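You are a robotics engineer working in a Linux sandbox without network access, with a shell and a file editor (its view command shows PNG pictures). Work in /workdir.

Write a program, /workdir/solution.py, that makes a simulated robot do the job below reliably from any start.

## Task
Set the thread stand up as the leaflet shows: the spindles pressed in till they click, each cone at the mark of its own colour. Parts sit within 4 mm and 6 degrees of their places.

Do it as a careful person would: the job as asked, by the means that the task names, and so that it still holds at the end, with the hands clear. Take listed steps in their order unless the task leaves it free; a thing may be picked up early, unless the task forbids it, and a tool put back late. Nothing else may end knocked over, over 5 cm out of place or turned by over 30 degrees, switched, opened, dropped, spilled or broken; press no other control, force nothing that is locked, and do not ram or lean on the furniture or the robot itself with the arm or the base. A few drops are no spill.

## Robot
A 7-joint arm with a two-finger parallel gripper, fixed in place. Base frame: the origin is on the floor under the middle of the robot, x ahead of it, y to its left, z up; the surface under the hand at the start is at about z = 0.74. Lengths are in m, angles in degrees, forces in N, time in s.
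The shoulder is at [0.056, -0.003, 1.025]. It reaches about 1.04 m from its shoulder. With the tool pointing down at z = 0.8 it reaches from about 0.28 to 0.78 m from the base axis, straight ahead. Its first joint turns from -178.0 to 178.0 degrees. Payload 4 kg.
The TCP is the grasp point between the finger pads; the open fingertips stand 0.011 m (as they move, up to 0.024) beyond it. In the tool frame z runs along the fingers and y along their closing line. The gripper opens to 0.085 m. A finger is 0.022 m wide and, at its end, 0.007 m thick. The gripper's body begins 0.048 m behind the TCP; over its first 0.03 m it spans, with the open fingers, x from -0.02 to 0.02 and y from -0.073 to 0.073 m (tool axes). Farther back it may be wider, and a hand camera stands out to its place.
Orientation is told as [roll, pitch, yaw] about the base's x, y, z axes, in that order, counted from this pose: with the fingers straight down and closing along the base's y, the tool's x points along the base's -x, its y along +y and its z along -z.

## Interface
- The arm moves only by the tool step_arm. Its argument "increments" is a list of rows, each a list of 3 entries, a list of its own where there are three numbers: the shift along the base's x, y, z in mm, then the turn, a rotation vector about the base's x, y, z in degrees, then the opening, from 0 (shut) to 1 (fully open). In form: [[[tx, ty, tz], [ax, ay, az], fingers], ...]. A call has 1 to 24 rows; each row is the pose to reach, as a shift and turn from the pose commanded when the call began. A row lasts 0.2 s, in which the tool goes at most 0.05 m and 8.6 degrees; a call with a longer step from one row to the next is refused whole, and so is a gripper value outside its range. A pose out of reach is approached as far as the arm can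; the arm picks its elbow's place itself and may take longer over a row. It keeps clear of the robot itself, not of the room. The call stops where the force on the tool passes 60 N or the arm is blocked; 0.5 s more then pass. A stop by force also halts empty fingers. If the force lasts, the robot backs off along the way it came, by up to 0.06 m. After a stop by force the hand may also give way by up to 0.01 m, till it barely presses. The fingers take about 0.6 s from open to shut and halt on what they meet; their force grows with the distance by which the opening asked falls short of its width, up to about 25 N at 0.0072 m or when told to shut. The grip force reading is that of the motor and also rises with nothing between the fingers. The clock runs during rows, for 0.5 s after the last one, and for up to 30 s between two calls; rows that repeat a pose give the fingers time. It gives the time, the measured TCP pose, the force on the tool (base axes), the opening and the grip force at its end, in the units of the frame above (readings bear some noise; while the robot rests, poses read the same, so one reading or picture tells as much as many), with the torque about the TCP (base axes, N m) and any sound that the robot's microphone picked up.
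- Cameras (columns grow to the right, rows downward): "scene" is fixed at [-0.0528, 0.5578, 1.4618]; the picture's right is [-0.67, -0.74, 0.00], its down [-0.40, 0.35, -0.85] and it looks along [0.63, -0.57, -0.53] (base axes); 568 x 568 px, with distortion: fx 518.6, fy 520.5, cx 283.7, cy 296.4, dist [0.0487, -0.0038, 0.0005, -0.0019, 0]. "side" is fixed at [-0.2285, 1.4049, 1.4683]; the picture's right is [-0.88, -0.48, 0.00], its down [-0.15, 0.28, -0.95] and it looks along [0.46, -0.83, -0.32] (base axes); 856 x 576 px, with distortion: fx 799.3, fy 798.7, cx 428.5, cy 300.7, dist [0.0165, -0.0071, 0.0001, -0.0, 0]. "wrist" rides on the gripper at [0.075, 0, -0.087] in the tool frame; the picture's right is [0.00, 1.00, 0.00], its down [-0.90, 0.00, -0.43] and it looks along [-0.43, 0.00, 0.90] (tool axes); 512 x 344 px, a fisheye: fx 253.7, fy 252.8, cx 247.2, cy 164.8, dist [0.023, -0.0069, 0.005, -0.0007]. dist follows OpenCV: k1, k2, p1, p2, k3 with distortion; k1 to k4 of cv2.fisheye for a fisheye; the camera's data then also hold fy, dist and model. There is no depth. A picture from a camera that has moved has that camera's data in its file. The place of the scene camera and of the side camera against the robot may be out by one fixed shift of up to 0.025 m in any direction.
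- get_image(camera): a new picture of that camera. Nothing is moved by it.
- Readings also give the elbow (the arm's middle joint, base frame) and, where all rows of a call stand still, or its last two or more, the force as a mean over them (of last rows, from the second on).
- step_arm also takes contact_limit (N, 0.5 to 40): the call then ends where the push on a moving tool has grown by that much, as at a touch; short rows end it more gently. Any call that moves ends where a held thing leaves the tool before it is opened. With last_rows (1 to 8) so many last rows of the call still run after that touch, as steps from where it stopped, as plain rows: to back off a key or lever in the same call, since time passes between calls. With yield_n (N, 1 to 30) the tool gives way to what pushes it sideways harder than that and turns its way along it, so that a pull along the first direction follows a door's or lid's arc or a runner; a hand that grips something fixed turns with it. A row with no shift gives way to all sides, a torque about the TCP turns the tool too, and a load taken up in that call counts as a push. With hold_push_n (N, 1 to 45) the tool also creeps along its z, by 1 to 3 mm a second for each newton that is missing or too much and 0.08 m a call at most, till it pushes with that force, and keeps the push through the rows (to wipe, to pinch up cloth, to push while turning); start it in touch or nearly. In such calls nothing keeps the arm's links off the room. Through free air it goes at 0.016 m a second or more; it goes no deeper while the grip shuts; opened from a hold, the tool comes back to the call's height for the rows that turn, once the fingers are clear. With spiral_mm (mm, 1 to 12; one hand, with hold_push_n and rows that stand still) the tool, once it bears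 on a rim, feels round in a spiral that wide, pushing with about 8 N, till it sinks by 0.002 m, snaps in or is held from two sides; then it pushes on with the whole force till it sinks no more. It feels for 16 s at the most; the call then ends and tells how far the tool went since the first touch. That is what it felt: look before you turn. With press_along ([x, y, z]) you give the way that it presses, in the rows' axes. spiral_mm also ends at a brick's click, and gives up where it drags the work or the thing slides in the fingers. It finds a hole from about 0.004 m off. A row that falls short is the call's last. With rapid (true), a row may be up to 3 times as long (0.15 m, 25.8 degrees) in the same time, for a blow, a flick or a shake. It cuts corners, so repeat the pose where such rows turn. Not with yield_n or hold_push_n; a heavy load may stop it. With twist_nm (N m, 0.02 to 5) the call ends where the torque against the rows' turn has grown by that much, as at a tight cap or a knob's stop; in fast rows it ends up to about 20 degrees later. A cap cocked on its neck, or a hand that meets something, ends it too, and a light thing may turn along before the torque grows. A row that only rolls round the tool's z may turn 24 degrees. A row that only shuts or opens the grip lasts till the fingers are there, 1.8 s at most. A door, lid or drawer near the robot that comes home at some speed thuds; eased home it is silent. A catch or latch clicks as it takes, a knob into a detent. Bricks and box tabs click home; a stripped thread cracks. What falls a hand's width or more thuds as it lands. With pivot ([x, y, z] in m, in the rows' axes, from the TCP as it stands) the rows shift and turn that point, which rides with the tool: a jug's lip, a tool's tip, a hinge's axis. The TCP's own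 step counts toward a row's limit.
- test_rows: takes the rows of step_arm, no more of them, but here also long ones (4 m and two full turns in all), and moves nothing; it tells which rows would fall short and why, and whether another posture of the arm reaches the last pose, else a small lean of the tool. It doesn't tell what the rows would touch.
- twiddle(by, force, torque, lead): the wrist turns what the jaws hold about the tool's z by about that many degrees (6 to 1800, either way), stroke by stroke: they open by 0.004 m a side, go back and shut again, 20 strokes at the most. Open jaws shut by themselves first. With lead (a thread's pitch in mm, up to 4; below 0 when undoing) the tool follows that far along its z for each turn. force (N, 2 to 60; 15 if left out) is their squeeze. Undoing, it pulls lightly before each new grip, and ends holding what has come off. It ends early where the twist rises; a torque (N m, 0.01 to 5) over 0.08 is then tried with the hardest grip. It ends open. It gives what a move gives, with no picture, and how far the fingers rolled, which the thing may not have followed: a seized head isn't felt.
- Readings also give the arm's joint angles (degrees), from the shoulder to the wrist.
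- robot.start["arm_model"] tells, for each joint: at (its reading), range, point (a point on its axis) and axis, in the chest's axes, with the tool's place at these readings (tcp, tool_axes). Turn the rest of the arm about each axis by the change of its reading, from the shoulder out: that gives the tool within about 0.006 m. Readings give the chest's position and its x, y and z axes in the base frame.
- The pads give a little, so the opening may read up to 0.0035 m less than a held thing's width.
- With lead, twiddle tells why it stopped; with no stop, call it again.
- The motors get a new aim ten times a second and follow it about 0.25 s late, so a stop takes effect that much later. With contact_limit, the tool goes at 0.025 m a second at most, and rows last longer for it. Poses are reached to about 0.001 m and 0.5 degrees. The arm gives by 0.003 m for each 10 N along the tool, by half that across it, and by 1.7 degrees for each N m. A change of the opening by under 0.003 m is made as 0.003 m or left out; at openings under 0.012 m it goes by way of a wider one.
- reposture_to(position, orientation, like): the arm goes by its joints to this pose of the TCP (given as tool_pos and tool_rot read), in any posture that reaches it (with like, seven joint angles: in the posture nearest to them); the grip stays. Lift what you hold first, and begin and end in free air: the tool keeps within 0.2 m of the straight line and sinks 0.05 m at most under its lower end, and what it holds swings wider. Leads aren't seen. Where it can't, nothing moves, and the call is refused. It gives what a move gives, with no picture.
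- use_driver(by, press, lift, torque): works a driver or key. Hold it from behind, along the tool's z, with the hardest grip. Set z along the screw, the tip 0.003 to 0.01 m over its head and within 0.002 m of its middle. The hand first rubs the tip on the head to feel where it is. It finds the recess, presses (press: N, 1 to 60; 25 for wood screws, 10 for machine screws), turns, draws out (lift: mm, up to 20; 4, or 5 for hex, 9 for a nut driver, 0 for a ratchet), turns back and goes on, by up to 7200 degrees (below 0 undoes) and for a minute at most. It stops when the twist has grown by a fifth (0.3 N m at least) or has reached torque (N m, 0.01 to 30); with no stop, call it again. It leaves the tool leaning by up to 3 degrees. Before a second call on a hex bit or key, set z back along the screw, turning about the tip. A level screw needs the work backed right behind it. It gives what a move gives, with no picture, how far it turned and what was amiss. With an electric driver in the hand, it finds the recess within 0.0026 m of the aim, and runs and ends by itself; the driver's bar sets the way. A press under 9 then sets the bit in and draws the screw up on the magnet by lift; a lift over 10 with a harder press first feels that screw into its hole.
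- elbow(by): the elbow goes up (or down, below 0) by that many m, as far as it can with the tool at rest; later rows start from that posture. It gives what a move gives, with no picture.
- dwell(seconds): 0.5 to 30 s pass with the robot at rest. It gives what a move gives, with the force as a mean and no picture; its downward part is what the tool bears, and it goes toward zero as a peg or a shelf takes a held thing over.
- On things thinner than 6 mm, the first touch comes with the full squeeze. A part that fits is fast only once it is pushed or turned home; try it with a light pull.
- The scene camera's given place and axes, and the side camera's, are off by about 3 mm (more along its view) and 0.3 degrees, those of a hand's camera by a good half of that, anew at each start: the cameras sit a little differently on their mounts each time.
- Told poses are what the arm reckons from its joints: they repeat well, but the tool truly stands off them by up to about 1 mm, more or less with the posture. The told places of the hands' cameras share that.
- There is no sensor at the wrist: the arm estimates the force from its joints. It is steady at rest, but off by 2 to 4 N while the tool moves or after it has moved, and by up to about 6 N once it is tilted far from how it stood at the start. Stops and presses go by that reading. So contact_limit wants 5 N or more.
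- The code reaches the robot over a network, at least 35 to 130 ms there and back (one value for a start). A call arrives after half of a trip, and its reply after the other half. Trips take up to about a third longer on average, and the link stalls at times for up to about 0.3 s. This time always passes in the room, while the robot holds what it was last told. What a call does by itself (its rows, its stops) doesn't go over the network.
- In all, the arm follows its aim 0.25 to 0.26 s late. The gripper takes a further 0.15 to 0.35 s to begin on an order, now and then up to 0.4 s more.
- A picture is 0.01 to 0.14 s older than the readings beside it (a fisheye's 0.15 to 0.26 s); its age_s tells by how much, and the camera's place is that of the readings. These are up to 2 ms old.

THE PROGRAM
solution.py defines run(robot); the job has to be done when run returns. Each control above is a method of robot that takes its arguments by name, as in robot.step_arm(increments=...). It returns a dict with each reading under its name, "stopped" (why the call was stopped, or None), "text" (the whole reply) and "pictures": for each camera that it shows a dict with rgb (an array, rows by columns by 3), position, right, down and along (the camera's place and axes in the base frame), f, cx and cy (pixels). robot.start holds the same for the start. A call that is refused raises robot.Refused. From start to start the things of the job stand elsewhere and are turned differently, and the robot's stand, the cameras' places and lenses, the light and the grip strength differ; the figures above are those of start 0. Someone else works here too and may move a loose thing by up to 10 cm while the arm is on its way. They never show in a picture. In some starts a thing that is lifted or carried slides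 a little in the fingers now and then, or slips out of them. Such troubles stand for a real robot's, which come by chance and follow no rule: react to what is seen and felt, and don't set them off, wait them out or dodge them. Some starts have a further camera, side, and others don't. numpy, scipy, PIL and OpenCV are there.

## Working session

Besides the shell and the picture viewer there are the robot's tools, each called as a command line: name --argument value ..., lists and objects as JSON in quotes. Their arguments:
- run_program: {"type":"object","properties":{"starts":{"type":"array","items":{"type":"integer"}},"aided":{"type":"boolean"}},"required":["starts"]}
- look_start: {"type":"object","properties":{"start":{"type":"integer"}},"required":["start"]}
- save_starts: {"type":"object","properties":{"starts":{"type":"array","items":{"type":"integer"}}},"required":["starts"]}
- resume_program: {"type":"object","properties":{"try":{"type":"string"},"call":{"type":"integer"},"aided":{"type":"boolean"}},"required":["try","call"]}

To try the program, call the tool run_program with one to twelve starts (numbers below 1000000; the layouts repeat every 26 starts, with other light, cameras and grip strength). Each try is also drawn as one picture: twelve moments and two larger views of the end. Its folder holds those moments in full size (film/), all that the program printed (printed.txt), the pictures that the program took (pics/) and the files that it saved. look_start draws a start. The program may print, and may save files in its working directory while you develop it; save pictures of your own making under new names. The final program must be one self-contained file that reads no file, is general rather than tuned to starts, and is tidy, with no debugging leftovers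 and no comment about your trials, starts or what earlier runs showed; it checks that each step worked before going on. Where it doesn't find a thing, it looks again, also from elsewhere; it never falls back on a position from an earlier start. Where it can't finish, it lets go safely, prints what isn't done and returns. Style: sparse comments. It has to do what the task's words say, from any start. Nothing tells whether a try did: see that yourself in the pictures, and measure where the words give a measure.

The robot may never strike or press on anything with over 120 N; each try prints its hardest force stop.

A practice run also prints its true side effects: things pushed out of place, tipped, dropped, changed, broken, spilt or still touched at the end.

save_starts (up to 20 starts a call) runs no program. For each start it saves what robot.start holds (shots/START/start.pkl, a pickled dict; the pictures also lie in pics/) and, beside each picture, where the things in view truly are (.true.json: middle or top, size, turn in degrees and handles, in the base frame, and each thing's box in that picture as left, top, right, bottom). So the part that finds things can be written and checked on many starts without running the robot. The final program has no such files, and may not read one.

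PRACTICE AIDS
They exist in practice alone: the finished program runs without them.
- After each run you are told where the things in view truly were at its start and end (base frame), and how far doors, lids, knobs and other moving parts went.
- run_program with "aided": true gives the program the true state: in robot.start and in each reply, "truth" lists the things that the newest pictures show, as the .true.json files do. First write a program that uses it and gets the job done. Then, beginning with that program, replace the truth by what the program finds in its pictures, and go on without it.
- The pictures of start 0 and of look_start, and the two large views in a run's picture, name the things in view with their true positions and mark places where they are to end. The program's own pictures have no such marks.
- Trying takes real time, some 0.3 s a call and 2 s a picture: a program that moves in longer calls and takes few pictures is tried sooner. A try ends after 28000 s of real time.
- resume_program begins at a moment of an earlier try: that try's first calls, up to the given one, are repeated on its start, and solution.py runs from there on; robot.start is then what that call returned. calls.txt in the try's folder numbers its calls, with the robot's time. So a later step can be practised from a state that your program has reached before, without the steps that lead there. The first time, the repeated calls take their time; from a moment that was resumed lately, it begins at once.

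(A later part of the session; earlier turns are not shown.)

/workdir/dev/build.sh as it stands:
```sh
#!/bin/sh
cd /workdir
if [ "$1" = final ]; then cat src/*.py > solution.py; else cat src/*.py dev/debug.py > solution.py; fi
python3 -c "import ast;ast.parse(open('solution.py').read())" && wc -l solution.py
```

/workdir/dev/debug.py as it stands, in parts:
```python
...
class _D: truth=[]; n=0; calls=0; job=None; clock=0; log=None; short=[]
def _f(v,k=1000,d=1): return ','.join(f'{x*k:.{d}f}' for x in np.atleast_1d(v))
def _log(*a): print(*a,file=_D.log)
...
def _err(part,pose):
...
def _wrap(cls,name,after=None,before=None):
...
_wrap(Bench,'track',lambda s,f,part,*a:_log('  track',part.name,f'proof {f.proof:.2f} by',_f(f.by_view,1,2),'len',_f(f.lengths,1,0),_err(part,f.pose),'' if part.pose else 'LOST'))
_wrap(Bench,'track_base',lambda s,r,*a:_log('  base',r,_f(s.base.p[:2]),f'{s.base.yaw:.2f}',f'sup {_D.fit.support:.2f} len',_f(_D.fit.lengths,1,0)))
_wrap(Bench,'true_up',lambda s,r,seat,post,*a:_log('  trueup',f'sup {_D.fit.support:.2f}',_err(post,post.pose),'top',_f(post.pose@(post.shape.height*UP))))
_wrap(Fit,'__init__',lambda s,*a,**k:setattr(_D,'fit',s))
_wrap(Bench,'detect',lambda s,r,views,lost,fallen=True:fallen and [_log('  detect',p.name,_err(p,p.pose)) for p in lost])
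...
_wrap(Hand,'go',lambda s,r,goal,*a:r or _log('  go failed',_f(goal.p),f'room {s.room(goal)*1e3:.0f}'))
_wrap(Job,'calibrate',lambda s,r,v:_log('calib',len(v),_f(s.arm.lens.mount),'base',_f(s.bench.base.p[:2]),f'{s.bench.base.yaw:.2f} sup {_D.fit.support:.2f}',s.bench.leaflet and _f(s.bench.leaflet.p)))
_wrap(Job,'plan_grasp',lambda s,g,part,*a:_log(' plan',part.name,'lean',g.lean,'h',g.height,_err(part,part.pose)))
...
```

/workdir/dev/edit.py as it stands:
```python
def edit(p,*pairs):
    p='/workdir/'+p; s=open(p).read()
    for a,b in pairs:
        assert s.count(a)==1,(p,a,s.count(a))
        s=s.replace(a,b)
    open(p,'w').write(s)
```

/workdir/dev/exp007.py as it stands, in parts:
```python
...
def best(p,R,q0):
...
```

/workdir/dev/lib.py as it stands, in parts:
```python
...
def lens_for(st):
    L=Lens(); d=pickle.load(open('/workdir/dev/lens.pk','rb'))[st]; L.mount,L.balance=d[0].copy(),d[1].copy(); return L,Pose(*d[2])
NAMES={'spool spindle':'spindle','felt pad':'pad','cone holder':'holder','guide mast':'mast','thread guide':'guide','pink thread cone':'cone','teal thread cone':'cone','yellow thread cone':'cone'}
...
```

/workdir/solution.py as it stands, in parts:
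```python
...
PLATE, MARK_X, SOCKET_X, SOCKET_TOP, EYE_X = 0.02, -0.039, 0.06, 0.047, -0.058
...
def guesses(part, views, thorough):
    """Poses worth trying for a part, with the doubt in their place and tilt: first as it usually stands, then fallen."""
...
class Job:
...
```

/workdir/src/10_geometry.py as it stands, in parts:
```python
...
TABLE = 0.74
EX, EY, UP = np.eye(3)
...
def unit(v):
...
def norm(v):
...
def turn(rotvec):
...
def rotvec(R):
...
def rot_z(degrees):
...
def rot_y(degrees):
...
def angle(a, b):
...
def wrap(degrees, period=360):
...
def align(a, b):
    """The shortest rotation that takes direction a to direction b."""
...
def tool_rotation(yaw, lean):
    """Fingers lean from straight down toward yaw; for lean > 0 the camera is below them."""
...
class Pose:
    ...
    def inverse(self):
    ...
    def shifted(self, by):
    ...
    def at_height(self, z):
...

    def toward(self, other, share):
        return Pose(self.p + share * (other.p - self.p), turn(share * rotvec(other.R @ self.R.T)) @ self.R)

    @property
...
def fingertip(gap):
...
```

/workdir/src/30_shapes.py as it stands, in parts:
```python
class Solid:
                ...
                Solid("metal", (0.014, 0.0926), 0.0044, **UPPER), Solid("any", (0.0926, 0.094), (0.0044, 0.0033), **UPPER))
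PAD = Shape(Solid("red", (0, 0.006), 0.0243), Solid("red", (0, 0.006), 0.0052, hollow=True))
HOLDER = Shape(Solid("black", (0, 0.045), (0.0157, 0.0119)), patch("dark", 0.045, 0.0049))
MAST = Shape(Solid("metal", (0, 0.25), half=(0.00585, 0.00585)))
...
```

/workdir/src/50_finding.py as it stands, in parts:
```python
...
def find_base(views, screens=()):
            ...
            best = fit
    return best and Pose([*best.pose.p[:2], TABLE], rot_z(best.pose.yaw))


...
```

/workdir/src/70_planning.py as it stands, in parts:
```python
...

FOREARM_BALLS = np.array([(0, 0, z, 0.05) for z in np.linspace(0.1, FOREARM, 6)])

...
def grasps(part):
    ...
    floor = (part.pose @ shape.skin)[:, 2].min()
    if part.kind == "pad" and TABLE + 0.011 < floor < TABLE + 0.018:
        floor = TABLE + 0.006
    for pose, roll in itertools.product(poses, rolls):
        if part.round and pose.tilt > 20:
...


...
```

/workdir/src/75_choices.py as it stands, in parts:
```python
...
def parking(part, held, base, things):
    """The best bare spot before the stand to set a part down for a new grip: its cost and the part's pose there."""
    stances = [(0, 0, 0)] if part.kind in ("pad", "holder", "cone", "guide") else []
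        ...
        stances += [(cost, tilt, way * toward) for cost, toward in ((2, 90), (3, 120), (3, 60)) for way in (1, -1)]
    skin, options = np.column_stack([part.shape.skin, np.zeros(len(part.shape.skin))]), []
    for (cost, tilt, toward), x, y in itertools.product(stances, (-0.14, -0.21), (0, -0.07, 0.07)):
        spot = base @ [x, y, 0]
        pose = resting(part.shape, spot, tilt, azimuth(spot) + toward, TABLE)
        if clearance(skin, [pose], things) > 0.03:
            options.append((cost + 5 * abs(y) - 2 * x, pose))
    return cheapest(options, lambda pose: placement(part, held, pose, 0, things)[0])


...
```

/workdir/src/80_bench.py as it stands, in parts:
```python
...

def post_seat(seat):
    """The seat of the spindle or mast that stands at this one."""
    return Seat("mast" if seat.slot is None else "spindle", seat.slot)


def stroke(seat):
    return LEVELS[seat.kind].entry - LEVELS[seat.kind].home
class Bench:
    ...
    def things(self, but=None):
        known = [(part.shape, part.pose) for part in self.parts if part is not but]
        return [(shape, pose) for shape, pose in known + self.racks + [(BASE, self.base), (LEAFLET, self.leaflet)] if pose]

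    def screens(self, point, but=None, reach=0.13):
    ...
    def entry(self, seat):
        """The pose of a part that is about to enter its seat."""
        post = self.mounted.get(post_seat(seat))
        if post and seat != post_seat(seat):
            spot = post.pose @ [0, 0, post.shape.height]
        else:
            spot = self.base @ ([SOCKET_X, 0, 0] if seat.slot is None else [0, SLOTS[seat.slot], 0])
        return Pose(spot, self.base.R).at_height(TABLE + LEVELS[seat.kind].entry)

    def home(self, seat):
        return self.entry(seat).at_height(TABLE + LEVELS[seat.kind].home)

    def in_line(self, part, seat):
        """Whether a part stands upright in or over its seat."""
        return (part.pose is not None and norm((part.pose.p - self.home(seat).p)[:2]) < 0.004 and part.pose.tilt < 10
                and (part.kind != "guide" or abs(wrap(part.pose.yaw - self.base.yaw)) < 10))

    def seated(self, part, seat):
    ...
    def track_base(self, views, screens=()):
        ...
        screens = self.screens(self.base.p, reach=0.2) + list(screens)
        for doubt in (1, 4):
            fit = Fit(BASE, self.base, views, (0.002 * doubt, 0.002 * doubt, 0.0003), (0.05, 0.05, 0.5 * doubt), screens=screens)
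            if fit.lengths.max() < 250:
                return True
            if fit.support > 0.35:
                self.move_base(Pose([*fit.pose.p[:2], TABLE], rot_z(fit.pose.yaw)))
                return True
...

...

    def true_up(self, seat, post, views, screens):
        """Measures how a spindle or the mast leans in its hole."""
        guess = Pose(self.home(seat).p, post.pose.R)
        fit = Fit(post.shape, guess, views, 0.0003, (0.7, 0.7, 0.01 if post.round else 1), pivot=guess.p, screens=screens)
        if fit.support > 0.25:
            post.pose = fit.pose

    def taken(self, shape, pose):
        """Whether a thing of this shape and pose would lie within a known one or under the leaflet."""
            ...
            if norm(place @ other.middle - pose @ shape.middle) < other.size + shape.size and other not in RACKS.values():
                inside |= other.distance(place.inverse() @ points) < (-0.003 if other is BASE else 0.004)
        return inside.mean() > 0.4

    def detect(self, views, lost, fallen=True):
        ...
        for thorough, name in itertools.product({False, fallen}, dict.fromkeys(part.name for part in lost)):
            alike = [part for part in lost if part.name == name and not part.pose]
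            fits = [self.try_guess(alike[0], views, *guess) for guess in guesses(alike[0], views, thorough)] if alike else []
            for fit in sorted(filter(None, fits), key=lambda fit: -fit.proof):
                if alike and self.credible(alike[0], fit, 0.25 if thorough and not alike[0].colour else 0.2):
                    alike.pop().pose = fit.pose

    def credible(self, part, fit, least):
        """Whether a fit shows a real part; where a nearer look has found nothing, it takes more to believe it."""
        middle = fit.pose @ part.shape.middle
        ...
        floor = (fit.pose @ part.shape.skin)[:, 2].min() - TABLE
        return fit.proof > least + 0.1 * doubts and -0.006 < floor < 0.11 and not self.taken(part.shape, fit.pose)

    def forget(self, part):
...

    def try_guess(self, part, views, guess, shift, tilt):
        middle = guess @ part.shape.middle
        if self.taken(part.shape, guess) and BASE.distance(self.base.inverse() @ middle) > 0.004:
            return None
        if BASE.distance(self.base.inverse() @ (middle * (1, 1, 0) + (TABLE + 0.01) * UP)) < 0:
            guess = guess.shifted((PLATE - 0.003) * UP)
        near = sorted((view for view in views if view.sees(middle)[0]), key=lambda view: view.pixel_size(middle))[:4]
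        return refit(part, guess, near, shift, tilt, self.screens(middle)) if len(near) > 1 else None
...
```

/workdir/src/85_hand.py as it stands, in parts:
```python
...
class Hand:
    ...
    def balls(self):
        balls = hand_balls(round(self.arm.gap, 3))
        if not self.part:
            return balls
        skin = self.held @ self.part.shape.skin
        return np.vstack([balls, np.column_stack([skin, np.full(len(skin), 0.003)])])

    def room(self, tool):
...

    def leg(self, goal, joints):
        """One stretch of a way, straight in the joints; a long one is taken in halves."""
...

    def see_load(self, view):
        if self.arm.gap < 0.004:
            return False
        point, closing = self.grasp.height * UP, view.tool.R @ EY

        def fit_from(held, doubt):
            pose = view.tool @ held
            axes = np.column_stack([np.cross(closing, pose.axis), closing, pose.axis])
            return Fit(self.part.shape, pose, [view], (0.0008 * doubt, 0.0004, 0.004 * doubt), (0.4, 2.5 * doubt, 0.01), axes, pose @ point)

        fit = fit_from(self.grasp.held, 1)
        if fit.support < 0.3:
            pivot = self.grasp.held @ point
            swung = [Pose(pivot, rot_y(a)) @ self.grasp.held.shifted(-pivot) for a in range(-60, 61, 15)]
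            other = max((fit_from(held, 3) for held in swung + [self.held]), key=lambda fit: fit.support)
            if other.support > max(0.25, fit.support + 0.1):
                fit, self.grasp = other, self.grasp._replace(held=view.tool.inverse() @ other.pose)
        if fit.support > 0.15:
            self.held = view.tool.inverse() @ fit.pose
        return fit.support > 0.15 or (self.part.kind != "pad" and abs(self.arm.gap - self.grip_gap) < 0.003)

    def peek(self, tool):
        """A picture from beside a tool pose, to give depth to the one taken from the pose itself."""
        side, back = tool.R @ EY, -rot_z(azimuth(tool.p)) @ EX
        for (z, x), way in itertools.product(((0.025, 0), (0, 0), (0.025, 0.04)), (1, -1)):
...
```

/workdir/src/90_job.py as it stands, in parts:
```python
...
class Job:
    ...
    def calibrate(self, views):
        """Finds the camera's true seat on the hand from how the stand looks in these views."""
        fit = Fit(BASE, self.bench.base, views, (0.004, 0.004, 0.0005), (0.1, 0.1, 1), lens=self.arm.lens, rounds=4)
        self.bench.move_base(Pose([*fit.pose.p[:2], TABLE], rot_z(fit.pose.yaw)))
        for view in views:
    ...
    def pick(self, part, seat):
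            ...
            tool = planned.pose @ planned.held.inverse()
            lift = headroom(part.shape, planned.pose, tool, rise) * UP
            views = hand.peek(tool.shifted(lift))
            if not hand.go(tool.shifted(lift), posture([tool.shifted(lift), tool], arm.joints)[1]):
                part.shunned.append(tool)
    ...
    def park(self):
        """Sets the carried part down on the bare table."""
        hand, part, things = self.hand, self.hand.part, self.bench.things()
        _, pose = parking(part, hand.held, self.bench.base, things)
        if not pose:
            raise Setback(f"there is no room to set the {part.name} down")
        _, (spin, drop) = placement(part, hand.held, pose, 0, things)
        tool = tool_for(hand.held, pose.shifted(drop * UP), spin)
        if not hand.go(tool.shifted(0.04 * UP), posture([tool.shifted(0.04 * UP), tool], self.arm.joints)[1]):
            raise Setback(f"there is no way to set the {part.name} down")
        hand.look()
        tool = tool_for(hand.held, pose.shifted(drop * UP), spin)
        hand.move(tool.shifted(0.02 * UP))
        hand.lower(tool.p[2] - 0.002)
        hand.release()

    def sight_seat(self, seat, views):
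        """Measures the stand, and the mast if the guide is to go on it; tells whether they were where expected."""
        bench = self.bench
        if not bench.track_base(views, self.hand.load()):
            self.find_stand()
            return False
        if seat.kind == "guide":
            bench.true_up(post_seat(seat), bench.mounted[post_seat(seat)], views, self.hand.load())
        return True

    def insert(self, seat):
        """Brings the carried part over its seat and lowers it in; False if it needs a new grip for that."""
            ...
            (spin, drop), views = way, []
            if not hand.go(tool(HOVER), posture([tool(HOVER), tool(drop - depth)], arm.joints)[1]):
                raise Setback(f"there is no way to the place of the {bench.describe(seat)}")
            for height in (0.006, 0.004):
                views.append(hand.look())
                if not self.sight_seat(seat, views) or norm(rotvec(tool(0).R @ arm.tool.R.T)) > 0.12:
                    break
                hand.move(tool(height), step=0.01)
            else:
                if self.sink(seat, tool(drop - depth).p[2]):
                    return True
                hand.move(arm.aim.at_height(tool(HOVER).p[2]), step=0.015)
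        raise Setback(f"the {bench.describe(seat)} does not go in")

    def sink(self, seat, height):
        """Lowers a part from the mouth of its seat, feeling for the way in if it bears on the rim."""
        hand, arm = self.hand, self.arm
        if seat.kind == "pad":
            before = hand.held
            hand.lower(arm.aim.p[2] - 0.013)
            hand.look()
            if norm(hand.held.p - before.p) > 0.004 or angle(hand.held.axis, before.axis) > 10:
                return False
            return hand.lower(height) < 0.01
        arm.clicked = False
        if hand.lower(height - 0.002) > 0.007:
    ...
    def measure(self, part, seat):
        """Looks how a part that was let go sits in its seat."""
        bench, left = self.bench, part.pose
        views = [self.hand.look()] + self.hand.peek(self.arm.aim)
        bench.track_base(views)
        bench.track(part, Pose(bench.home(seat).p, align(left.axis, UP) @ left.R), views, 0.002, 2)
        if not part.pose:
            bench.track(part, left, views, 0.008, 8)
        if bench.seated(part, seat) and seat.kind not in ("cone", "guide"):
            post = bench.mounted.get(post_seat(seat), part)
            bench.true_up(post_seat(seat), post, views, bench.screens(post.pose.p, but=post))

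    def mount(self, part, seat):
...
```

View /workdir/v/a.png

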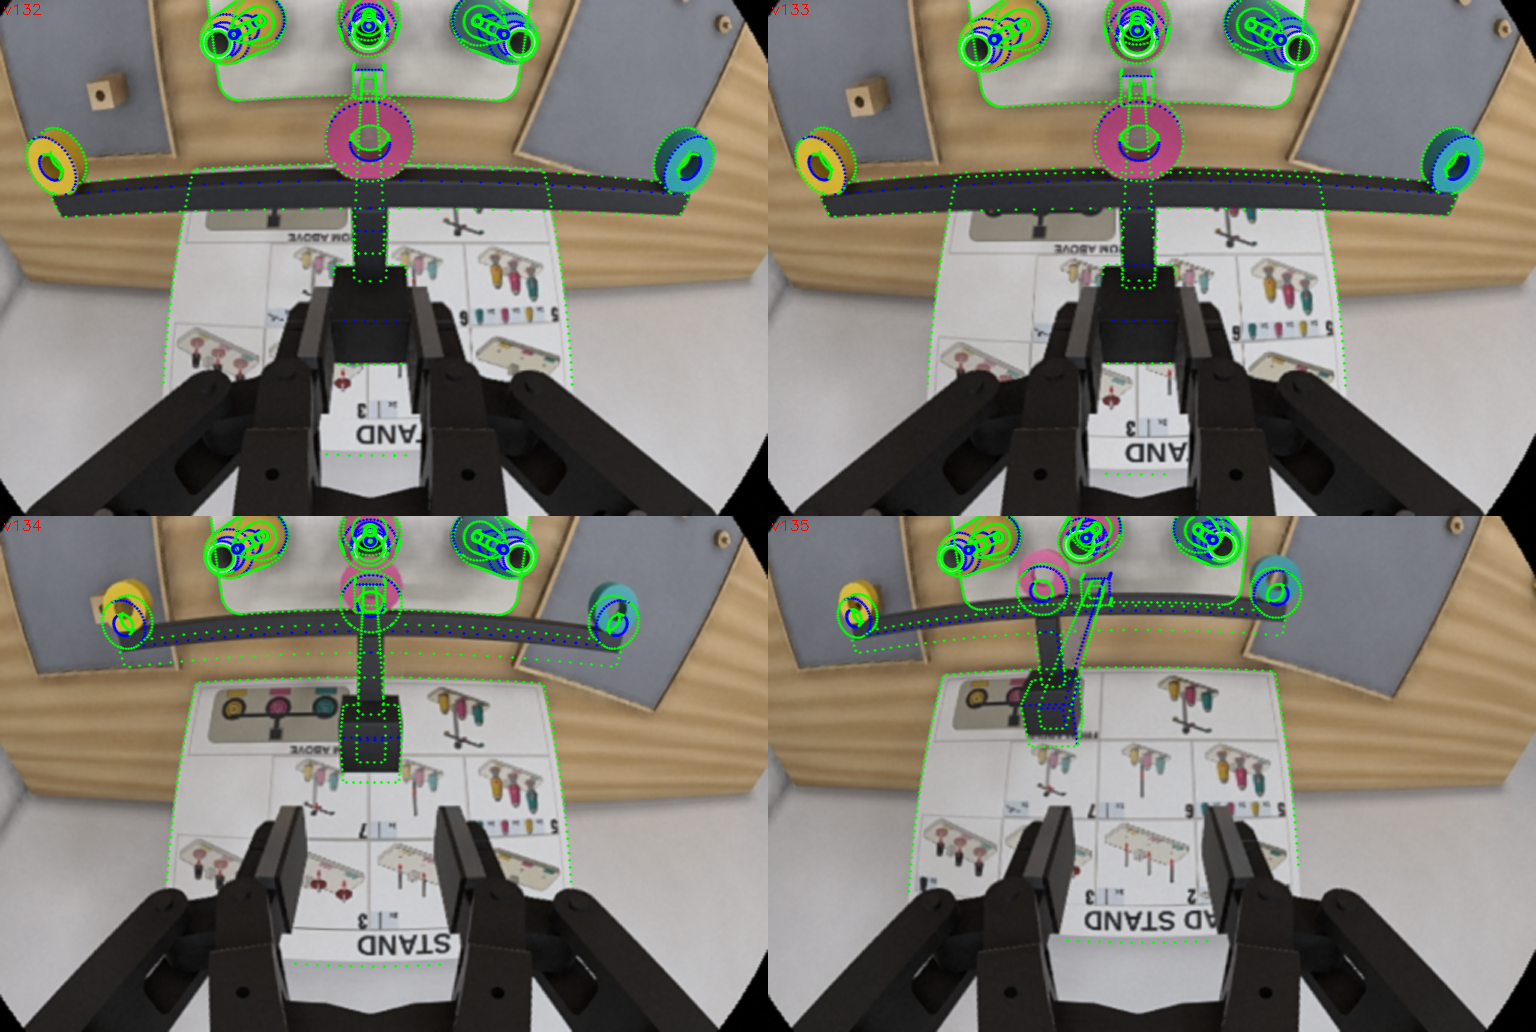

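```bash
cd /workdir && cat > /tmp/e.py <<'EOF'
import sys; sys.path.insert(0,'/workdir/dev')
from edit import edit
edit('src/30_shapes.py',
 ("""PAD = Shape(Solid("red", (0, 0.006), 0.0243), Solid("red", (0, 0.006), 0.0052, hollow=True))
""","""PAD, PINCHED_PAD = (Shape(Solid("red", (0, 0.006), 0.025), Solid("red", (0, 0.006), 0.0052, hollow=True), squash=squash)
                    for squash in (1.0, 0.95))
"""))
edit('src/10_geometry.py',
 ("""    def toward(self, other, share):
        return Pose(self.p + share * (other.p - self.p), turn(share * rotvec(other.R @ self.R.T)) @ self.R)
""","""    def levelled(self):
        return Pose(self.p, rot_z(self.yaw))
"""))
edit('src/50_finding.py',
 ("return best and Pose([*best.pose.p[:2], TABLE], rot_z(best.pose.yaw))","return best and best.pose.levelled().at_height(TABLE)"))
edit('src/70_planning.py',
 ("""    if part.kind == "pad" and TABLE + 0.011 < floor < TABLE + 0.018:
        floor = TABLE + 0.006
    for pose, roll in itertools.product(poses, rolls):""","""    # a pad on its peg has room for the fingertips below it
    floors = (floor, floor - 0.009) if part.kind == "pad" and floor > TABLE + 0.0105 else (floor,)
    for pose, roll, floor in itertools.product(poses, rolls, floors):"""))
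edit('src/75_choices.py',
 ('''    """The best bare spot before the stand to set a part down for a new grip: its cost and the part's pose there."""''',
  '''    """The best way to set a part down on the bare table for a new grip: its cost and the tool's pose."""'''),
 ("""    skin, options = np.column_stack([part.shape.skin, np.zeros(len(part.shape.skin))]), []
    for (cost, tilt, toward), x, y in itertools.product(stances, (-0.14, -0.21), (0, -0.07, 0.07)):
        spot = base @ [x, y, 0]
        pose = resting(part.shape, spot, tilt, azimuth(spot) + toward, TABLE)
        if clearance(skin, [pose], things) > 0.03:
            options.append((cost + 5 * abs(y) - 2 * x, pose))
    return cheapest(options, lambda pose: placement(part, held, pose, 0, things)[0])
""","""    spots, options = [base @ [x, y, 0] for x in (-0.14, -0.21) for y in (0, -0.07, 0.07)], []
    for (cost, tilt, toward), spot in itertools.product(stances, spots):
        pose = resting(part.shape, spot, tilt, azimuth(spot) + toward, TABLE)
        if clearance(skin_balls(part.shape), [pose], things) > 0.03:
            options.append((cost + 4 * norm(spot - spots[0]), pose))
    cost, pose = cheapest(options, lambda pose: placement(part, held, pose, 0, things)[0])
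    if pose:
        spin, drop = placement(part, held, pose, 0, things)[1]
        return cost, tool_for(held, pose.shifted(drop * UP), spin)
    balls = np.vstack([hand_balls(GRIPS[part.kind].opening), skin_balls(part.shape, held)])
    tools = [Pose(spot, tool_rotation(azimuth(spot) + 20, 10)) for spot in spots]
    tools = [tool.shifted((TABLE - lowest(balls, [tool])) * UP) for tool in tools]
    return 20, max(tools, key=lambda tool: clearance(balls, [tool], things))
"""))
edit('src/70_planning.py',
 ("""FOREARM_BALLS =""","""def skin_balls(shape, pose=Pose([0, 0, 0]), radius=0.0):
    return np.column_stack([pose @ shape.skin, np.full(len(shape.skin), radius)])


FOREARM_BALLS ="""))
edit('src/80_bench.py',
 ('''def post_seat(seat):
    """The seat of the spindle or mast that stands at this one."""
    return Seat("mast" if seat.slot is None else "spindle", seat.slot)


''',''),
 ("""        known = [(part.shape, part.pose) for part in self.parts if part is not but]
        return [(shape, pose) for shape, pose in known + self.racks + [(BASE, self.base), (LEAFLET, self.leaflet)] if pose]
""","""        \"\"\"What the hand has to keep clear of; the fingertips may come nearer to the stand's plate than to the rest.\"\"\"
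        known = [(part.shape, part.pose) for part in self.parts if part is not but]
        known += [(BASE, self.base and self.base.shifted(-0.0025 * UP)), (LEAFLET, self.leaflet)]
        return [(shape, pose) for shape, pose in known + self.racks if pose]
"""),
 ("""        post = self.mounted.get(post_seat(seat))
        if post and seat != post_seat(seat):
            spot = post.pose @ [0, 0, post.shape.height]
        else:
            spot = self.base @ ([SOCKET_X, 0, 0] if seat.slot is None else [0, SLOTS[seat.slot], 0])
        return Pose(spot, self.base.R).at_height(TABLE + LEVELS[seat.kind].entry)
""","""        spot = (SOCKET_X, 0) if seat.slot is None else (0, SLOTS[seat.slot])
        return self.base @ Pose([*spot, LEVELS[seat.kind].entry])
"""),
 ("return self.entry(seat).at_height(TABLE + LEVELS[seat.kind].home)","return self.entry(seat).shifted(-stroke(seat) * UP)"),
 ('''        """Whether a part stands upright in or over its seat."""
        return (part.pose is not None and norm((part.pose.p - self.home(seat).p)[:2]) < 0.004 and part.pose.tilt < 10
                and (part.kind != "guide" or abs(wrap(part.pose.yaw - self.base.yaw)) < 10))
''','''        """Whether a part stands upright in or over its seat; the guide's weight leans the mast a little."""
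        if not part.pose or part.pose.tilt > (16 if part.kind == "pad" else 10):
            return False
        aside = norm((part.pose.p - self.home(seat).p)[:2])
        return aside < 0.011 and abs(wrap(part.pose.yaw - self.base.yaw)) < 10 if part.kind == "guide" else aside < 0.004
'''),
 ("""        for doubt in (1, 4):
""","""        for doubt, enough in ((1, 0.25), (4, 0.35)):
"""),
 ("""            if fit.support > 0.35:
                self.move_base(Pose([*fit.pose.p[:2], TABLE], rot_z(fit.pose.yaw)))""","""            if fit.support > enough:
                self.move_base(fit.pose.levelled())"""),
 ('''    def true_up(self, seat, post, views, screens):
        """Measures how a spindle or the mast leans in its hole."""
        guess = Pose(self.home(seat).p, post.pose.R)
        fit = Fit(post.shape, guess, views, 0.0003, (0.7, 0.7, 0.01 if post.round else 1), pivot=guess.p, screens=screens)
        if fit.support > 0.25:
            post.pose = fit.pose

''',''),
 ("(-0.003 if other is BASE else 0.004)","(-0.001 if other is BASE else 0.004)"))
edit('src/85_hand.py',
 ("""        if not self.part:
            return balls
        skin = self.held @ self.part.shape.skin
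        return np.vstack([balls, np.column_stack([skin, np.full(len(skin), 0.003)])])
""","""        return np.vstack([balls, skin_balls(self.part.shape, self.held, 0.003)]) if self.part else balls
"""),
 ("""    def see_load(self, view):
        if self.arm.gap < 0.004:
            return False
        point, closing = self.grasp.height * UP, view.tool.R @ EY

        def fit_from(held, doubt):
            pose = view.tool @ held
            axes = np.column_stack([np.cross(closing, pose.axis), closing, pose.axis])
            return Fit(self.part.shape, pose, [view], (0.0008 * doubt, 0.0004, 0.004 * doubt), (0.4, 2.5 * doubt, 0.01), axes, pose @ point)

        fit = fit_from(self.grasp.held, 1)
        if fit.support < 0.3:
            pivot = self.grasp.held @ point
            swung = [Pose(pivot, rot_y(a)) @ self.grasp.held.shifted(-pivot) for a in range(-60, 61, 15)]
            other = max((fit_from(held, 3) for held in swung + [self.held]), key=lambda fit: fit.support)
            if other.support > max(0.25, fit.support + 0.1):
                fit, self.grasp = other, self.grasp._replace(held=view.tool.inverse() @ other.pose)
""","""    def see_load(self, view):
        \"\"\"Measures how the carried part has slid or swung; False if it is no longer between the fingers.\"\"\"
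        if self.arm.gap < 0.004:
            return False
        shape = PINCHED_PAD if self.part.kind == "pad" else self.part.shape
        point, closing, last = self.grasp.height * UP, view.tool.R @ EY, view.tool @ self.held
        between = view.tool @ [(x, 0, fingertip(view.gap) - z) for x in (-0.009, 0, 0.009) for z in np.arange(0, 0.036, 0.003)]

        def fit_from(held, doubt):
            pose = view.tool @ held
            axes = np.column_stack([np.cross(closing, pose.axis), closing, pose.axis])
            fit = Fit(shape, pose, [view], (0.0008 * doubt, 0.0004, 0.004 * doubt), (0.4, 2.5 * doubt, 0.01), axes, pose @ point)
            fit.support *= shape.distance(fit.pose.inverse() @ between).min() < 0.002
            return fit

        fit = fit_from(self.grasp.held, 1)
        if fit.support < 0.3:
            pivot = self.grasp.held @ point
            swung = [Pose(pivot, rot_y(a)) @ self.grasp.held.shifted(-pivot) for a in range(-60, 61, 15)]
            other = max((fit_from(held, 3) for held in swung + [self.held]),
                        key=lambda fit: fit.support - 0.003 * angle(fit.pose.axis, last.axis))
            if other.support > max(0.2, fit.support + 0.1):
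                fit, self.grasp = other, self.grasp._replace(held=view.tool.inverse() @ other.pose)
"""))
edit('src/90_job.py',
 ("""(0.004, 0.004, 0.0005), (0.1, 0.1, 1), lens=self.arm.lens, rounds=4)
        self.bench.move_base(Pose([*fit.pose.p[:2], TABLE], rot_z(fit.pose.yaw)))""","""(0.004, 0.004, 0.0005), (0.1, 0.1, 1), lens=self.arm.lens, rounds=4)
        self.bench.move_base(fit.pose.levelled())"""),
 ("""        hand, part, things = self.hand, self.hand.part, self.bench.things()
        _, pose = parking(part, hand.held, self.bench.base, things)
        if not pose:
            raise Setback(f"there is no room to set the {part.name} down")
        _, (spin, drop) = placement(part, hand.held, pose, 0, things)
        tool = tool_for(hand.held, pose.shifted(drop * UP), spin)
        if not hand.go(tool.shifted(0.04 * UP), posture([tool.shifted(0.04 * UP), tool], self.arm.joints)[1]):
            raise Setback(f"there is no way to set the {part.name} down")
        hand.look()
        tool = tool_for(hand.held, pose.shifted(drop * UP), spin)
        hand.move(tool.shifted(0.02 * UP))
        hand.lower(tool.p[2] - 0.002)
        hand.release()
""","""        hand = self.hand
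        _, tool = parking(hand.part, hand.held, self.bench.base, self.bench.things())
        if not hand.go_above(tool, 0.04):
            raise Setback(f"there is no way to set the {hand.part.name} down")
        hand.look()
        hand.lower(tool.p[2] - 0.003)
        hand.release()
"""),
 ('''    def sight_seat(self, seat, views):
        """Measures the stand, and the mast if the guide is to go on it; tells whether they were where expected."""
        bench = self.bench
        if not bench.track_base(views, self.hand.load()):
            self.find_stand()
            return False
        if seat.kind == "guide":
            bench.true_up(post_seat(seat), bench.mounted[post_seat(seat)], views, self.hand.load())
        return True

''',''),
 ("""            if not hand.go(tool(HOVER), posture([tool(HOVER), tool(drop - depth)], arm.joints)[1]):
""","""            if not hand.go_above(tool(drop - depth), HOVER + depth - drop):
"""),
 ("""                if not self.sight_seat(seat, views) or norm(rotvec(tool(0).R @ arm.tool.R.T)) > 0.12:
                    break
""","""                if not bench.track_base(views, hand.load()):
                    self.find_stand()
                    break
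                if norm(rotvec(tool(0).R @ arm.tool.R.T)) > 0.12:
                    break
"""),
 ("""                if self.sink(seat, tool(drop - depth).p[2]):
                    return True
""","""                top, bottom = tool(0).p[2], tool(drop - depth).p[2]
                if self.thread(top, bottom) if seat.kind == "pad" else self.sink(seat, bottom):
                    return True
"""),
 ('''    def sink(self, seat, height):
''','''    def thread(self, top, bottom):
        """Works a pad onto its spindle; one that bears on the tip tilts in the fingers, away from where it has to go."""
        hand, arm, depths = self.hand, self.arm, [0.002, 0.005, 0.012]
        for _ in range(9):
            pad = arm.tool @ hand.held
            goal = arm.aim.shifted(-0.001 * unit(pad.axis * (1, 1, 0)) * (pad.tilt > 6))
            if pad.tilt < 15 and not depths:
                hand.move(goal)
                return pad.p[2] < self.bench.base.p[2] + LEVELS["pad"].entry - 0.007 and hand.lower(bottom, 10) < 0.01
            hand.move(goal.at_height(top - depths.pop(0)) if pad.tilt < 15 else goal, step=0.002)
            hand.look()
        return False

    def sink(self, seat, height):
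'''),
 ("""        if seat.kind == "pad":
            before = hand.held
            hand.lower(arm.aim.p[2] - 0.013)
            hand.look()
            if norm(hand.held.p - before.p) > 0.004 or angle(hand.held.axis, before.axis) > 10:
                return False
            return hand.lower(height) < 0.01
""",""),
 ('''        """Looks how a part that was let go sits in its seat."""
        bench, left = self.bench, part.pose
        views = [self.hand.look()] + self.hand.peek(self.arm.aim)
        bench.track_base(views)
        bench.track(part, Pose(bench.home(seat).p, align(left.axis, UP) @ left.R), views, 0.002, 2)
        if not part.pose:
            bench.track(part, left, views, 0.008, 8)
        if bench.seated(part, seat) and seat.kind not in ("cone", "guide"):
            post = bench.mounted.get(post_seat(seat), part)
            bench.true_up(post_seat(seat), post, views, bench.screens(post.pose.p, but=post))
''','''        """Looks how a part that was let go sits in its seat; twice if need be, as it may still be sliding down."""
        bench, left = self.bench, part.pose
        for _ in range(2):
            views = [self.hand.look()] + self.hand.peek(self.arm.aim)
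            bench.track_base(views)
            bench.track(part, Pose(bench.home(seat).p, align(left.axis, UP) @ left.R), views, 0.002, 2)
            if not part.pose:
                bench.track(part, left, views, 0.008, 8)
            if bench.seated(part, seat):
                return
'''),
 ("""            lift = headroom(part.shape, planned.pose, tool, rise) * UP
            views = hand.peek(tool.shifted(lift))
            if not hand.go(tool.shifted(lift), posture([tool.shifted(lift), tool], arm.joints)[1]):""","""            lift = headroom(part.shape, planned.pose, tool, rise) * UP
            views = hand.peek(tool.shifted(lift))
            if not hand.go_above(tool, lift[2]):"""))
edit('src/85_hand.py',
 ('''    def leg(self, goal, joints):''','''    def go_above(self, tool, height):
        """Goes to a height over a pose, in a posture from which the hand can come straight down."""
        above = tool.shifted(height * UP)
        return self.go(above, posture([above, tool], self.arm.joints)[1])

    def leg(self, goal, joints):'''))
edit('dev/debug.py',
 ("""_wrap(Bench,'true_up',lambda s,r,seat,post,*a:_log('  trueup',f'sup {_D.fit.support:.2f}',_err(post,post.pose),'top',_f(post.pose@(post.shape.height*UP))))
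""","""_wrap(Job,'thread',lambda s,r,t,b:_log(' thread',r,f'short {(s.arm.tool.p[2]-b)*1e3:.1f}'),lambda s,t,b:_log(' sink from base',_f(s.bench.base.p)))
"""),
 ("_log('  base',r,_f(s.base.p[:2])","_log('  base',r,_f(s.base.p)"),
 ("'base',_f(s.bench.base.p[:2])","'base',_f(s.bench.base.p)"))
EOF
python3 /tmp/e.py && grep -n "toward(" src/*.py; dev/build.sh; grep -n "== mount pad" runs/009_start{8,6,15,14}/log.txt | head -12; cat dev/t16.py | head -30
```

```text
1647 solution.py
runs/009_start8/log.txt:180:== mount pad ('pad', 0) try 1 t 204.7 call 115
runs/009_start6/log.txt:184:== mount pad ('pad', 0) try 1 t 222.0 call 118
runs/009_start15/log.txt:174:== mount pad ('pad', 0) try 1 t 191.9 call 108
runs/009_start15/log.txt:222:== mount pad ('pad', 1) try 1 t 233.8 call 139
runs/009_start15/log.txt:260:== mount pad ('pad', 1) try 1 t 276.8 call 167
runs/009_start15/log.txt:322:== mount pad ('pad', 2) try 2 t 332.2 call 206
runs/009_start14/log.txt:191:== mount pad ('pad', 0) try 1 t 213.8 call 123
runs/009_start14/log.txt:239:== mount pad ('pad', 0) try 2 t 258.7 call 154
runs/009_start14/log.txt:274:== mount pad ('pad', 0) try 3 t 291.4 call 179
runs/009_start14/log.txt:276:== mount pad ('pad', 1) try 1 t 291.4 call 179
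runs/009_start14/log.txt:319:== mount pad ('pad', 2) try 1 t 333.4 call 206
from t14 import *
for i in map(int,sys.argv[1:]):
  res=[]
  for head in range(0,360,30):
    B=bench_for(i,head)
    part=[p for p in B.parts if p.pose.tilt>30][0]
    for seat in SEATS[:12]:
        p=B.suited(seat)[0]
        if p is part: myseat=seat; continue
        p.pose=B.home(seat); B.mounted[seat]=p
    seat=myseat; things=B.things(but=part); t0=time.time()
    sk=np.column_stack([part.shape.skin,np.zeros(len(part.shape.skin))])
    if clearance(sk,[part.pose],things)<-0.004: res.append(f'{head}:x'); continue
    g=choose_grasp(part,0,things,lambda h:placement(part,h,B.home(seat),stroke(seat)+HOVER,things)[0]); how='D'
    if not g: how='P'; g=choose_grasp(part,0,things,lambda h:parking(part,h,B.base,things)[0])
    if not g: res.append(f'{head}:NONE'); continue
    tool=g.pose@g.held.inverse(); lift=headroom(part.shape,g.pose,tool); ab=tool.shifted(lift*UP)
    aim=Pose([.55,0,.95],tool_rotation(20,15)); q=posture([aim])[1]; qa=posture([ab,tool],q)[1]; balls=hand_balls(.066)
    r1=route(aim,q,ab,qa,balls,B.things()) if qa is not None else None
    room=clearance(balls,[tool.shifted(z*UP) for z in np.linspace(0,lift,5)],things)
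    skin=g.held@part.shape.skin; b2=np.vstack([hand_balls(.045),np.column_stack([skin,np.full(len(skin),.003)])])
    pose,rise=(B.home(seat),stroke(seat)+HOVER) if how=='D' else (parking(part,g.held,B.base,things)[1],.04)
    c,(spin,drop)=placement(part,g.held,pose,rise,things)
    end=tool_for(g.held,pose,spin); hov=tool_for(g.held,pose.shifted(rise*UP),spin); qh=posture([hov,end],qa)[1]
    r2=route(ab,qa,hov,qh,b2,things) if qh is not None and qa is not None else None
    res.append(f"{head}:{how}{g.lean}/r{room*1e3:.0f}"+('' if r1 else '!R1')+('' if r2 else '!R2'))
  print(i,' '.join(res),flush=True)
```

```bash
cd /workdir && cat > /tmp/e.py <<'EOF'
import sys; sys.path.insert(0,'/workdir/dev')
from edit import edit
edit('src/80_bench.py',
 ("""            alike = [part for part in lost if part.name == name and not part.pose]
            fits = [self.try_guess(alike[0], views, *guess) for guess in guesses(alike[0], views, thorough)] if alike else []
            for fit in sorted(filter(None, fits), key=lambda fit: -fit.proof):
""","""            alike = [part for part in lost if part.name == name and not part.pose]
            if not alike:
                continue
            tries = [(self.lifted(alike[0].shape, pose), *doubt) for pose, *doubt in guesses(alike[0], views, thorough)]
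            tries += [(self.home(seat), 0.003, 2) for seat in SEATS if seat.kind == alike[0].kind and not thorough]
            fits = [self.try_guess(alike[0], views, *guess) for guess in tries]
            for fit in sorted(filter(None, fits), key=lambda fit: -fit.proof):
"""),
 ("""        return fit.proof > least + 0.1 * doubts and -0.006 < floor < 0.11 and not self.taken(part.shape, fit.pose)
""","""        highest = 0.28 if part.kind == "guide" else 0.11
        return fit.proof > least + 0.1 * doubts and -0.006 < floor < highest and not self.taken(part.shape, fit.pose)
"""),
 ("""    def try_guess(self, part, views, guess, shift, tilt):
        middle = guess @ part.shape.middle
        if self.taken(part.shape, guess) and BASE.distance(self.base.inverse() @ middle) > 0.004:
            return None
        if BASE.distance(self.base.inverse() @ (middle * (1, 1, 0) + (TABLE + 0.01) * UP)) < 0:
            guess = guess.shifted((PLATE - 0.003) * UP)
""","""    def lifted(self, shape, pose):
        \"\"\"Raises a guess that was made for the table where the stand's plate lies under it.\"\"\"
        x, y, _ = self.base.inverse() @ (pose @ shape.middle)
        return pose.shifted((PLATE - 0.003) * UP) if BASE.distance(np.array([x, y, PLATE / 2])) < 0 else pose

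    def try_guess(self, part, views, guess, shift, tilt):
        middle = guess @ part.shape.middle
        if self.taken(part.shape, guess):
            return None
"""))
open('/workdir/dev/build.sh','w').write('''#!/bin/sh
cd /workdir
if [ "$1" = final ]; then cat src/*.py > solution.py; else cat src/*.py dev/debug.py ${1:+dev/x_$1.py} > solution.py; fi
python3 -c "import ast;ast.parse(open('solution.py').read())" && wc -l solution.py
''')
open('/workdir/dev/debug.py','a').write('''
def _resumed(job,r):
    B=job.bench
    if job.arm.robot.start['clock']>5:
        for seat in SEATS:
            for p in B.suited(seat):
                if B.seated(p,seat): B.mounted[seat]=p; break
        B.racks=[r for r in B.racks if BASE.distance(B.base.inverse()@r[1].p)>0.01]
        _log('resumed with',[tuple(s) for s in B.mounted])
_wrap(Job,'get_bearings',_resumed)
''')
open('/workdir/dev/x_pad.py','w').write('''
SEATS[:]=SEATS[:6]
_thread=Job.thread; _OFF=[(2.5,0),(-2.5,0),(0,1.8),(4,0),(-2,1),(0,0),(0,0),(0,0),(0,0),(0,0)]
def _thr(s,top,bottom):
    o=_OFF.pop(0); y=s.arm.tool.R@EY; _log(' OFFSET',o)
    s.hand.move(s.arm.aim.shifted(.001*(o[0]*np.cross(y,UP)+o[1]*y))); return _thread(s,top,bottom)
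Job.thread=_thr
Job.inspect=lambda s:None
''')
EOF
python3 /tmp/e.py; dev/build.sh pad; cd dev; python3 t18.py 009_start8 009_start15
```

```text
1673 solution.py
009_start8 [('co', '2'), ('co', '1'), ('co', '1'), ('ho', '2'), ('ho', '2'), ('ho', '2'), ('pa', '2'), ('pa', '1'), ('pa', '1'), ('gu', '1'), ('ma', '4'), ('sp', 'NONE'), ('sp', '2'), ('sp', '3')] 30
    {'cone': [0.39, 0.5, 0.45], 'holder': [0.7, 0.62, 0.49], 'pad': [0.56, 0.54, 0.53], 'guide': [0.57], 'mast': [0.39], 'spindle': [0.35, 0.35]}
009_start15 [('co', '4'), ('co', '1'), ('co', '3'), ('ho', '4'), ('ho', '3'), ('ho', '1'), ('pa', '1'), ('pa', '1'), ('pa', '1'), ('gu', '4'), ('ma', '2'), ('sp', '1'), ('sp', '2'), ('sp', '1')] 29
    {'cone': [0.47, 0.42, 0.27], 'holder': [0.66, 0.52, 0.48], 'pad': [0.43, 0.42, 0.39], 'guide': [0.55], 'mast': [0.46], 'spindle': [0.36, 0.35, 0.3]}
```

resume_program --try "009_start8" --call 115 --aided true

```text
start 8: the program ran to its end; ended at 1713 s after 971 calls; force stops 0; side effects: none; picture: runs/010_start8/film.png
truly, at the start (base frame, m): guide mast middle [0.645, -0.431, 0.871], turned -79.0 degrees; thread guide middle [0.57, -0.507, 0.758], turned -79.0 degrees; felt pad middle [0.528, 0.25, 0.758], turned -90.0 degrees; cone holder middle [0.632, 0.224, 0.768], turned -23.0 degrees; teal thread cone middle [0.718, 0.17, 0.8], turned -90.0 degrees; felt pad middle [0.528, 0.17, 0.758], turned -90.0 degrees; cone holder middle [0.642, 0.341, 0.762], turned 45.0 degrees; pink thread cone middle [0.718, 0.09, 0.8], turned -90.0 degrees; felt pad middle [0.528, 0.091, 0.758], turned -88.0 degrees; cone holder middle [0.538, 0.057, 0.773], turned 11.0 degrees; yellow thread cone middle [0.718, 0.25, 0.8], turned -90.0 degrees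; spool spindle middle [0.486, -0.452, 0.793], turned -79.0 degrees; spool spindle middle [0.5, -0.52, 0.793], turned -79.0 degrees; spool spindle middle [0.513, -0.589, 0.793], turned -79.0 degrees; cone tray middle [0.633, 0.17, 0.752], turned -90.0 degrees
truly, at the end (base frame, m): guide mast middle [0.645, -0.43, 0.871], turned -79.0 degrees; thread guide middle [0.57, -0.506, 0.758], turned -79.0 degrees; felt pad middle [0.614, -0.151, 0.763], turned -140.0 degrees; cone holder middle [0.633, 0.224, 0.768], turned -23.0 degrees; teal thread cone middle [0.719, 0.17, 0.8], turned -90.0 degrees; felt pad middle [0.613, -0.25, 0.763], turned -143.0 degrees; cone holder middle [0.642, 0.341, 0.762], turned 45.0 degrees; pink thread cone middle [0.719, 0.09, 0.8], turned -90.0 degrees; felt pad middle [0.615, -0.049, 0.839], turned 22.0 degrees; cone holder middle [0.539, 0.058, 0.772], turned 13.0 degrees; yellow thread cone middle [0.719, 0.25, 0.8], turned -90.0 degrees; spool spindle middle [0.614, -0.05, 0.793], turned -37.0 degrees; spool spindle middle [0.614, -0.15, 0.793], turned -47.0 degrees; spool spindle middle [0.614, -0.25, 0.793], turned -50.0 degrees; cone tray middle [0.634, 0.17, 0.752], turned -90.0 degrees; yellow napkin middle [0.545, 0.538, 0.754], its own corners [[0.605, 0.629, 0.752], [0.556, 0.574, 0.741], [0.474, 0.428, 0.742], [0.518, 0.603, 0.741]], 29% lying open
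Trying again: the pad slipped from the fingers.
Trying again: the pad slipped from the fingers.
Trying again: the pad slipped from the fingers.
Trying again: the pad slipped from the fingers.
Trying again: the pad slipped from the fingers.
Trying again: the pad is not where it was seen.
Trying again: the pad is nowhere to be seen.
Trying again: the pad is nowhere to be seen.
Trying again: the pad is nowhere to be seen.
Trying again: the pad is nowhere to be seen.
Trying again: the pad is nowhere to be seen.
Giving up: the pad is nowhere to be seen.
Not done: pad at the teal mark.
t 1713.3 pics 413 cpu 303 {'search': 11}
```

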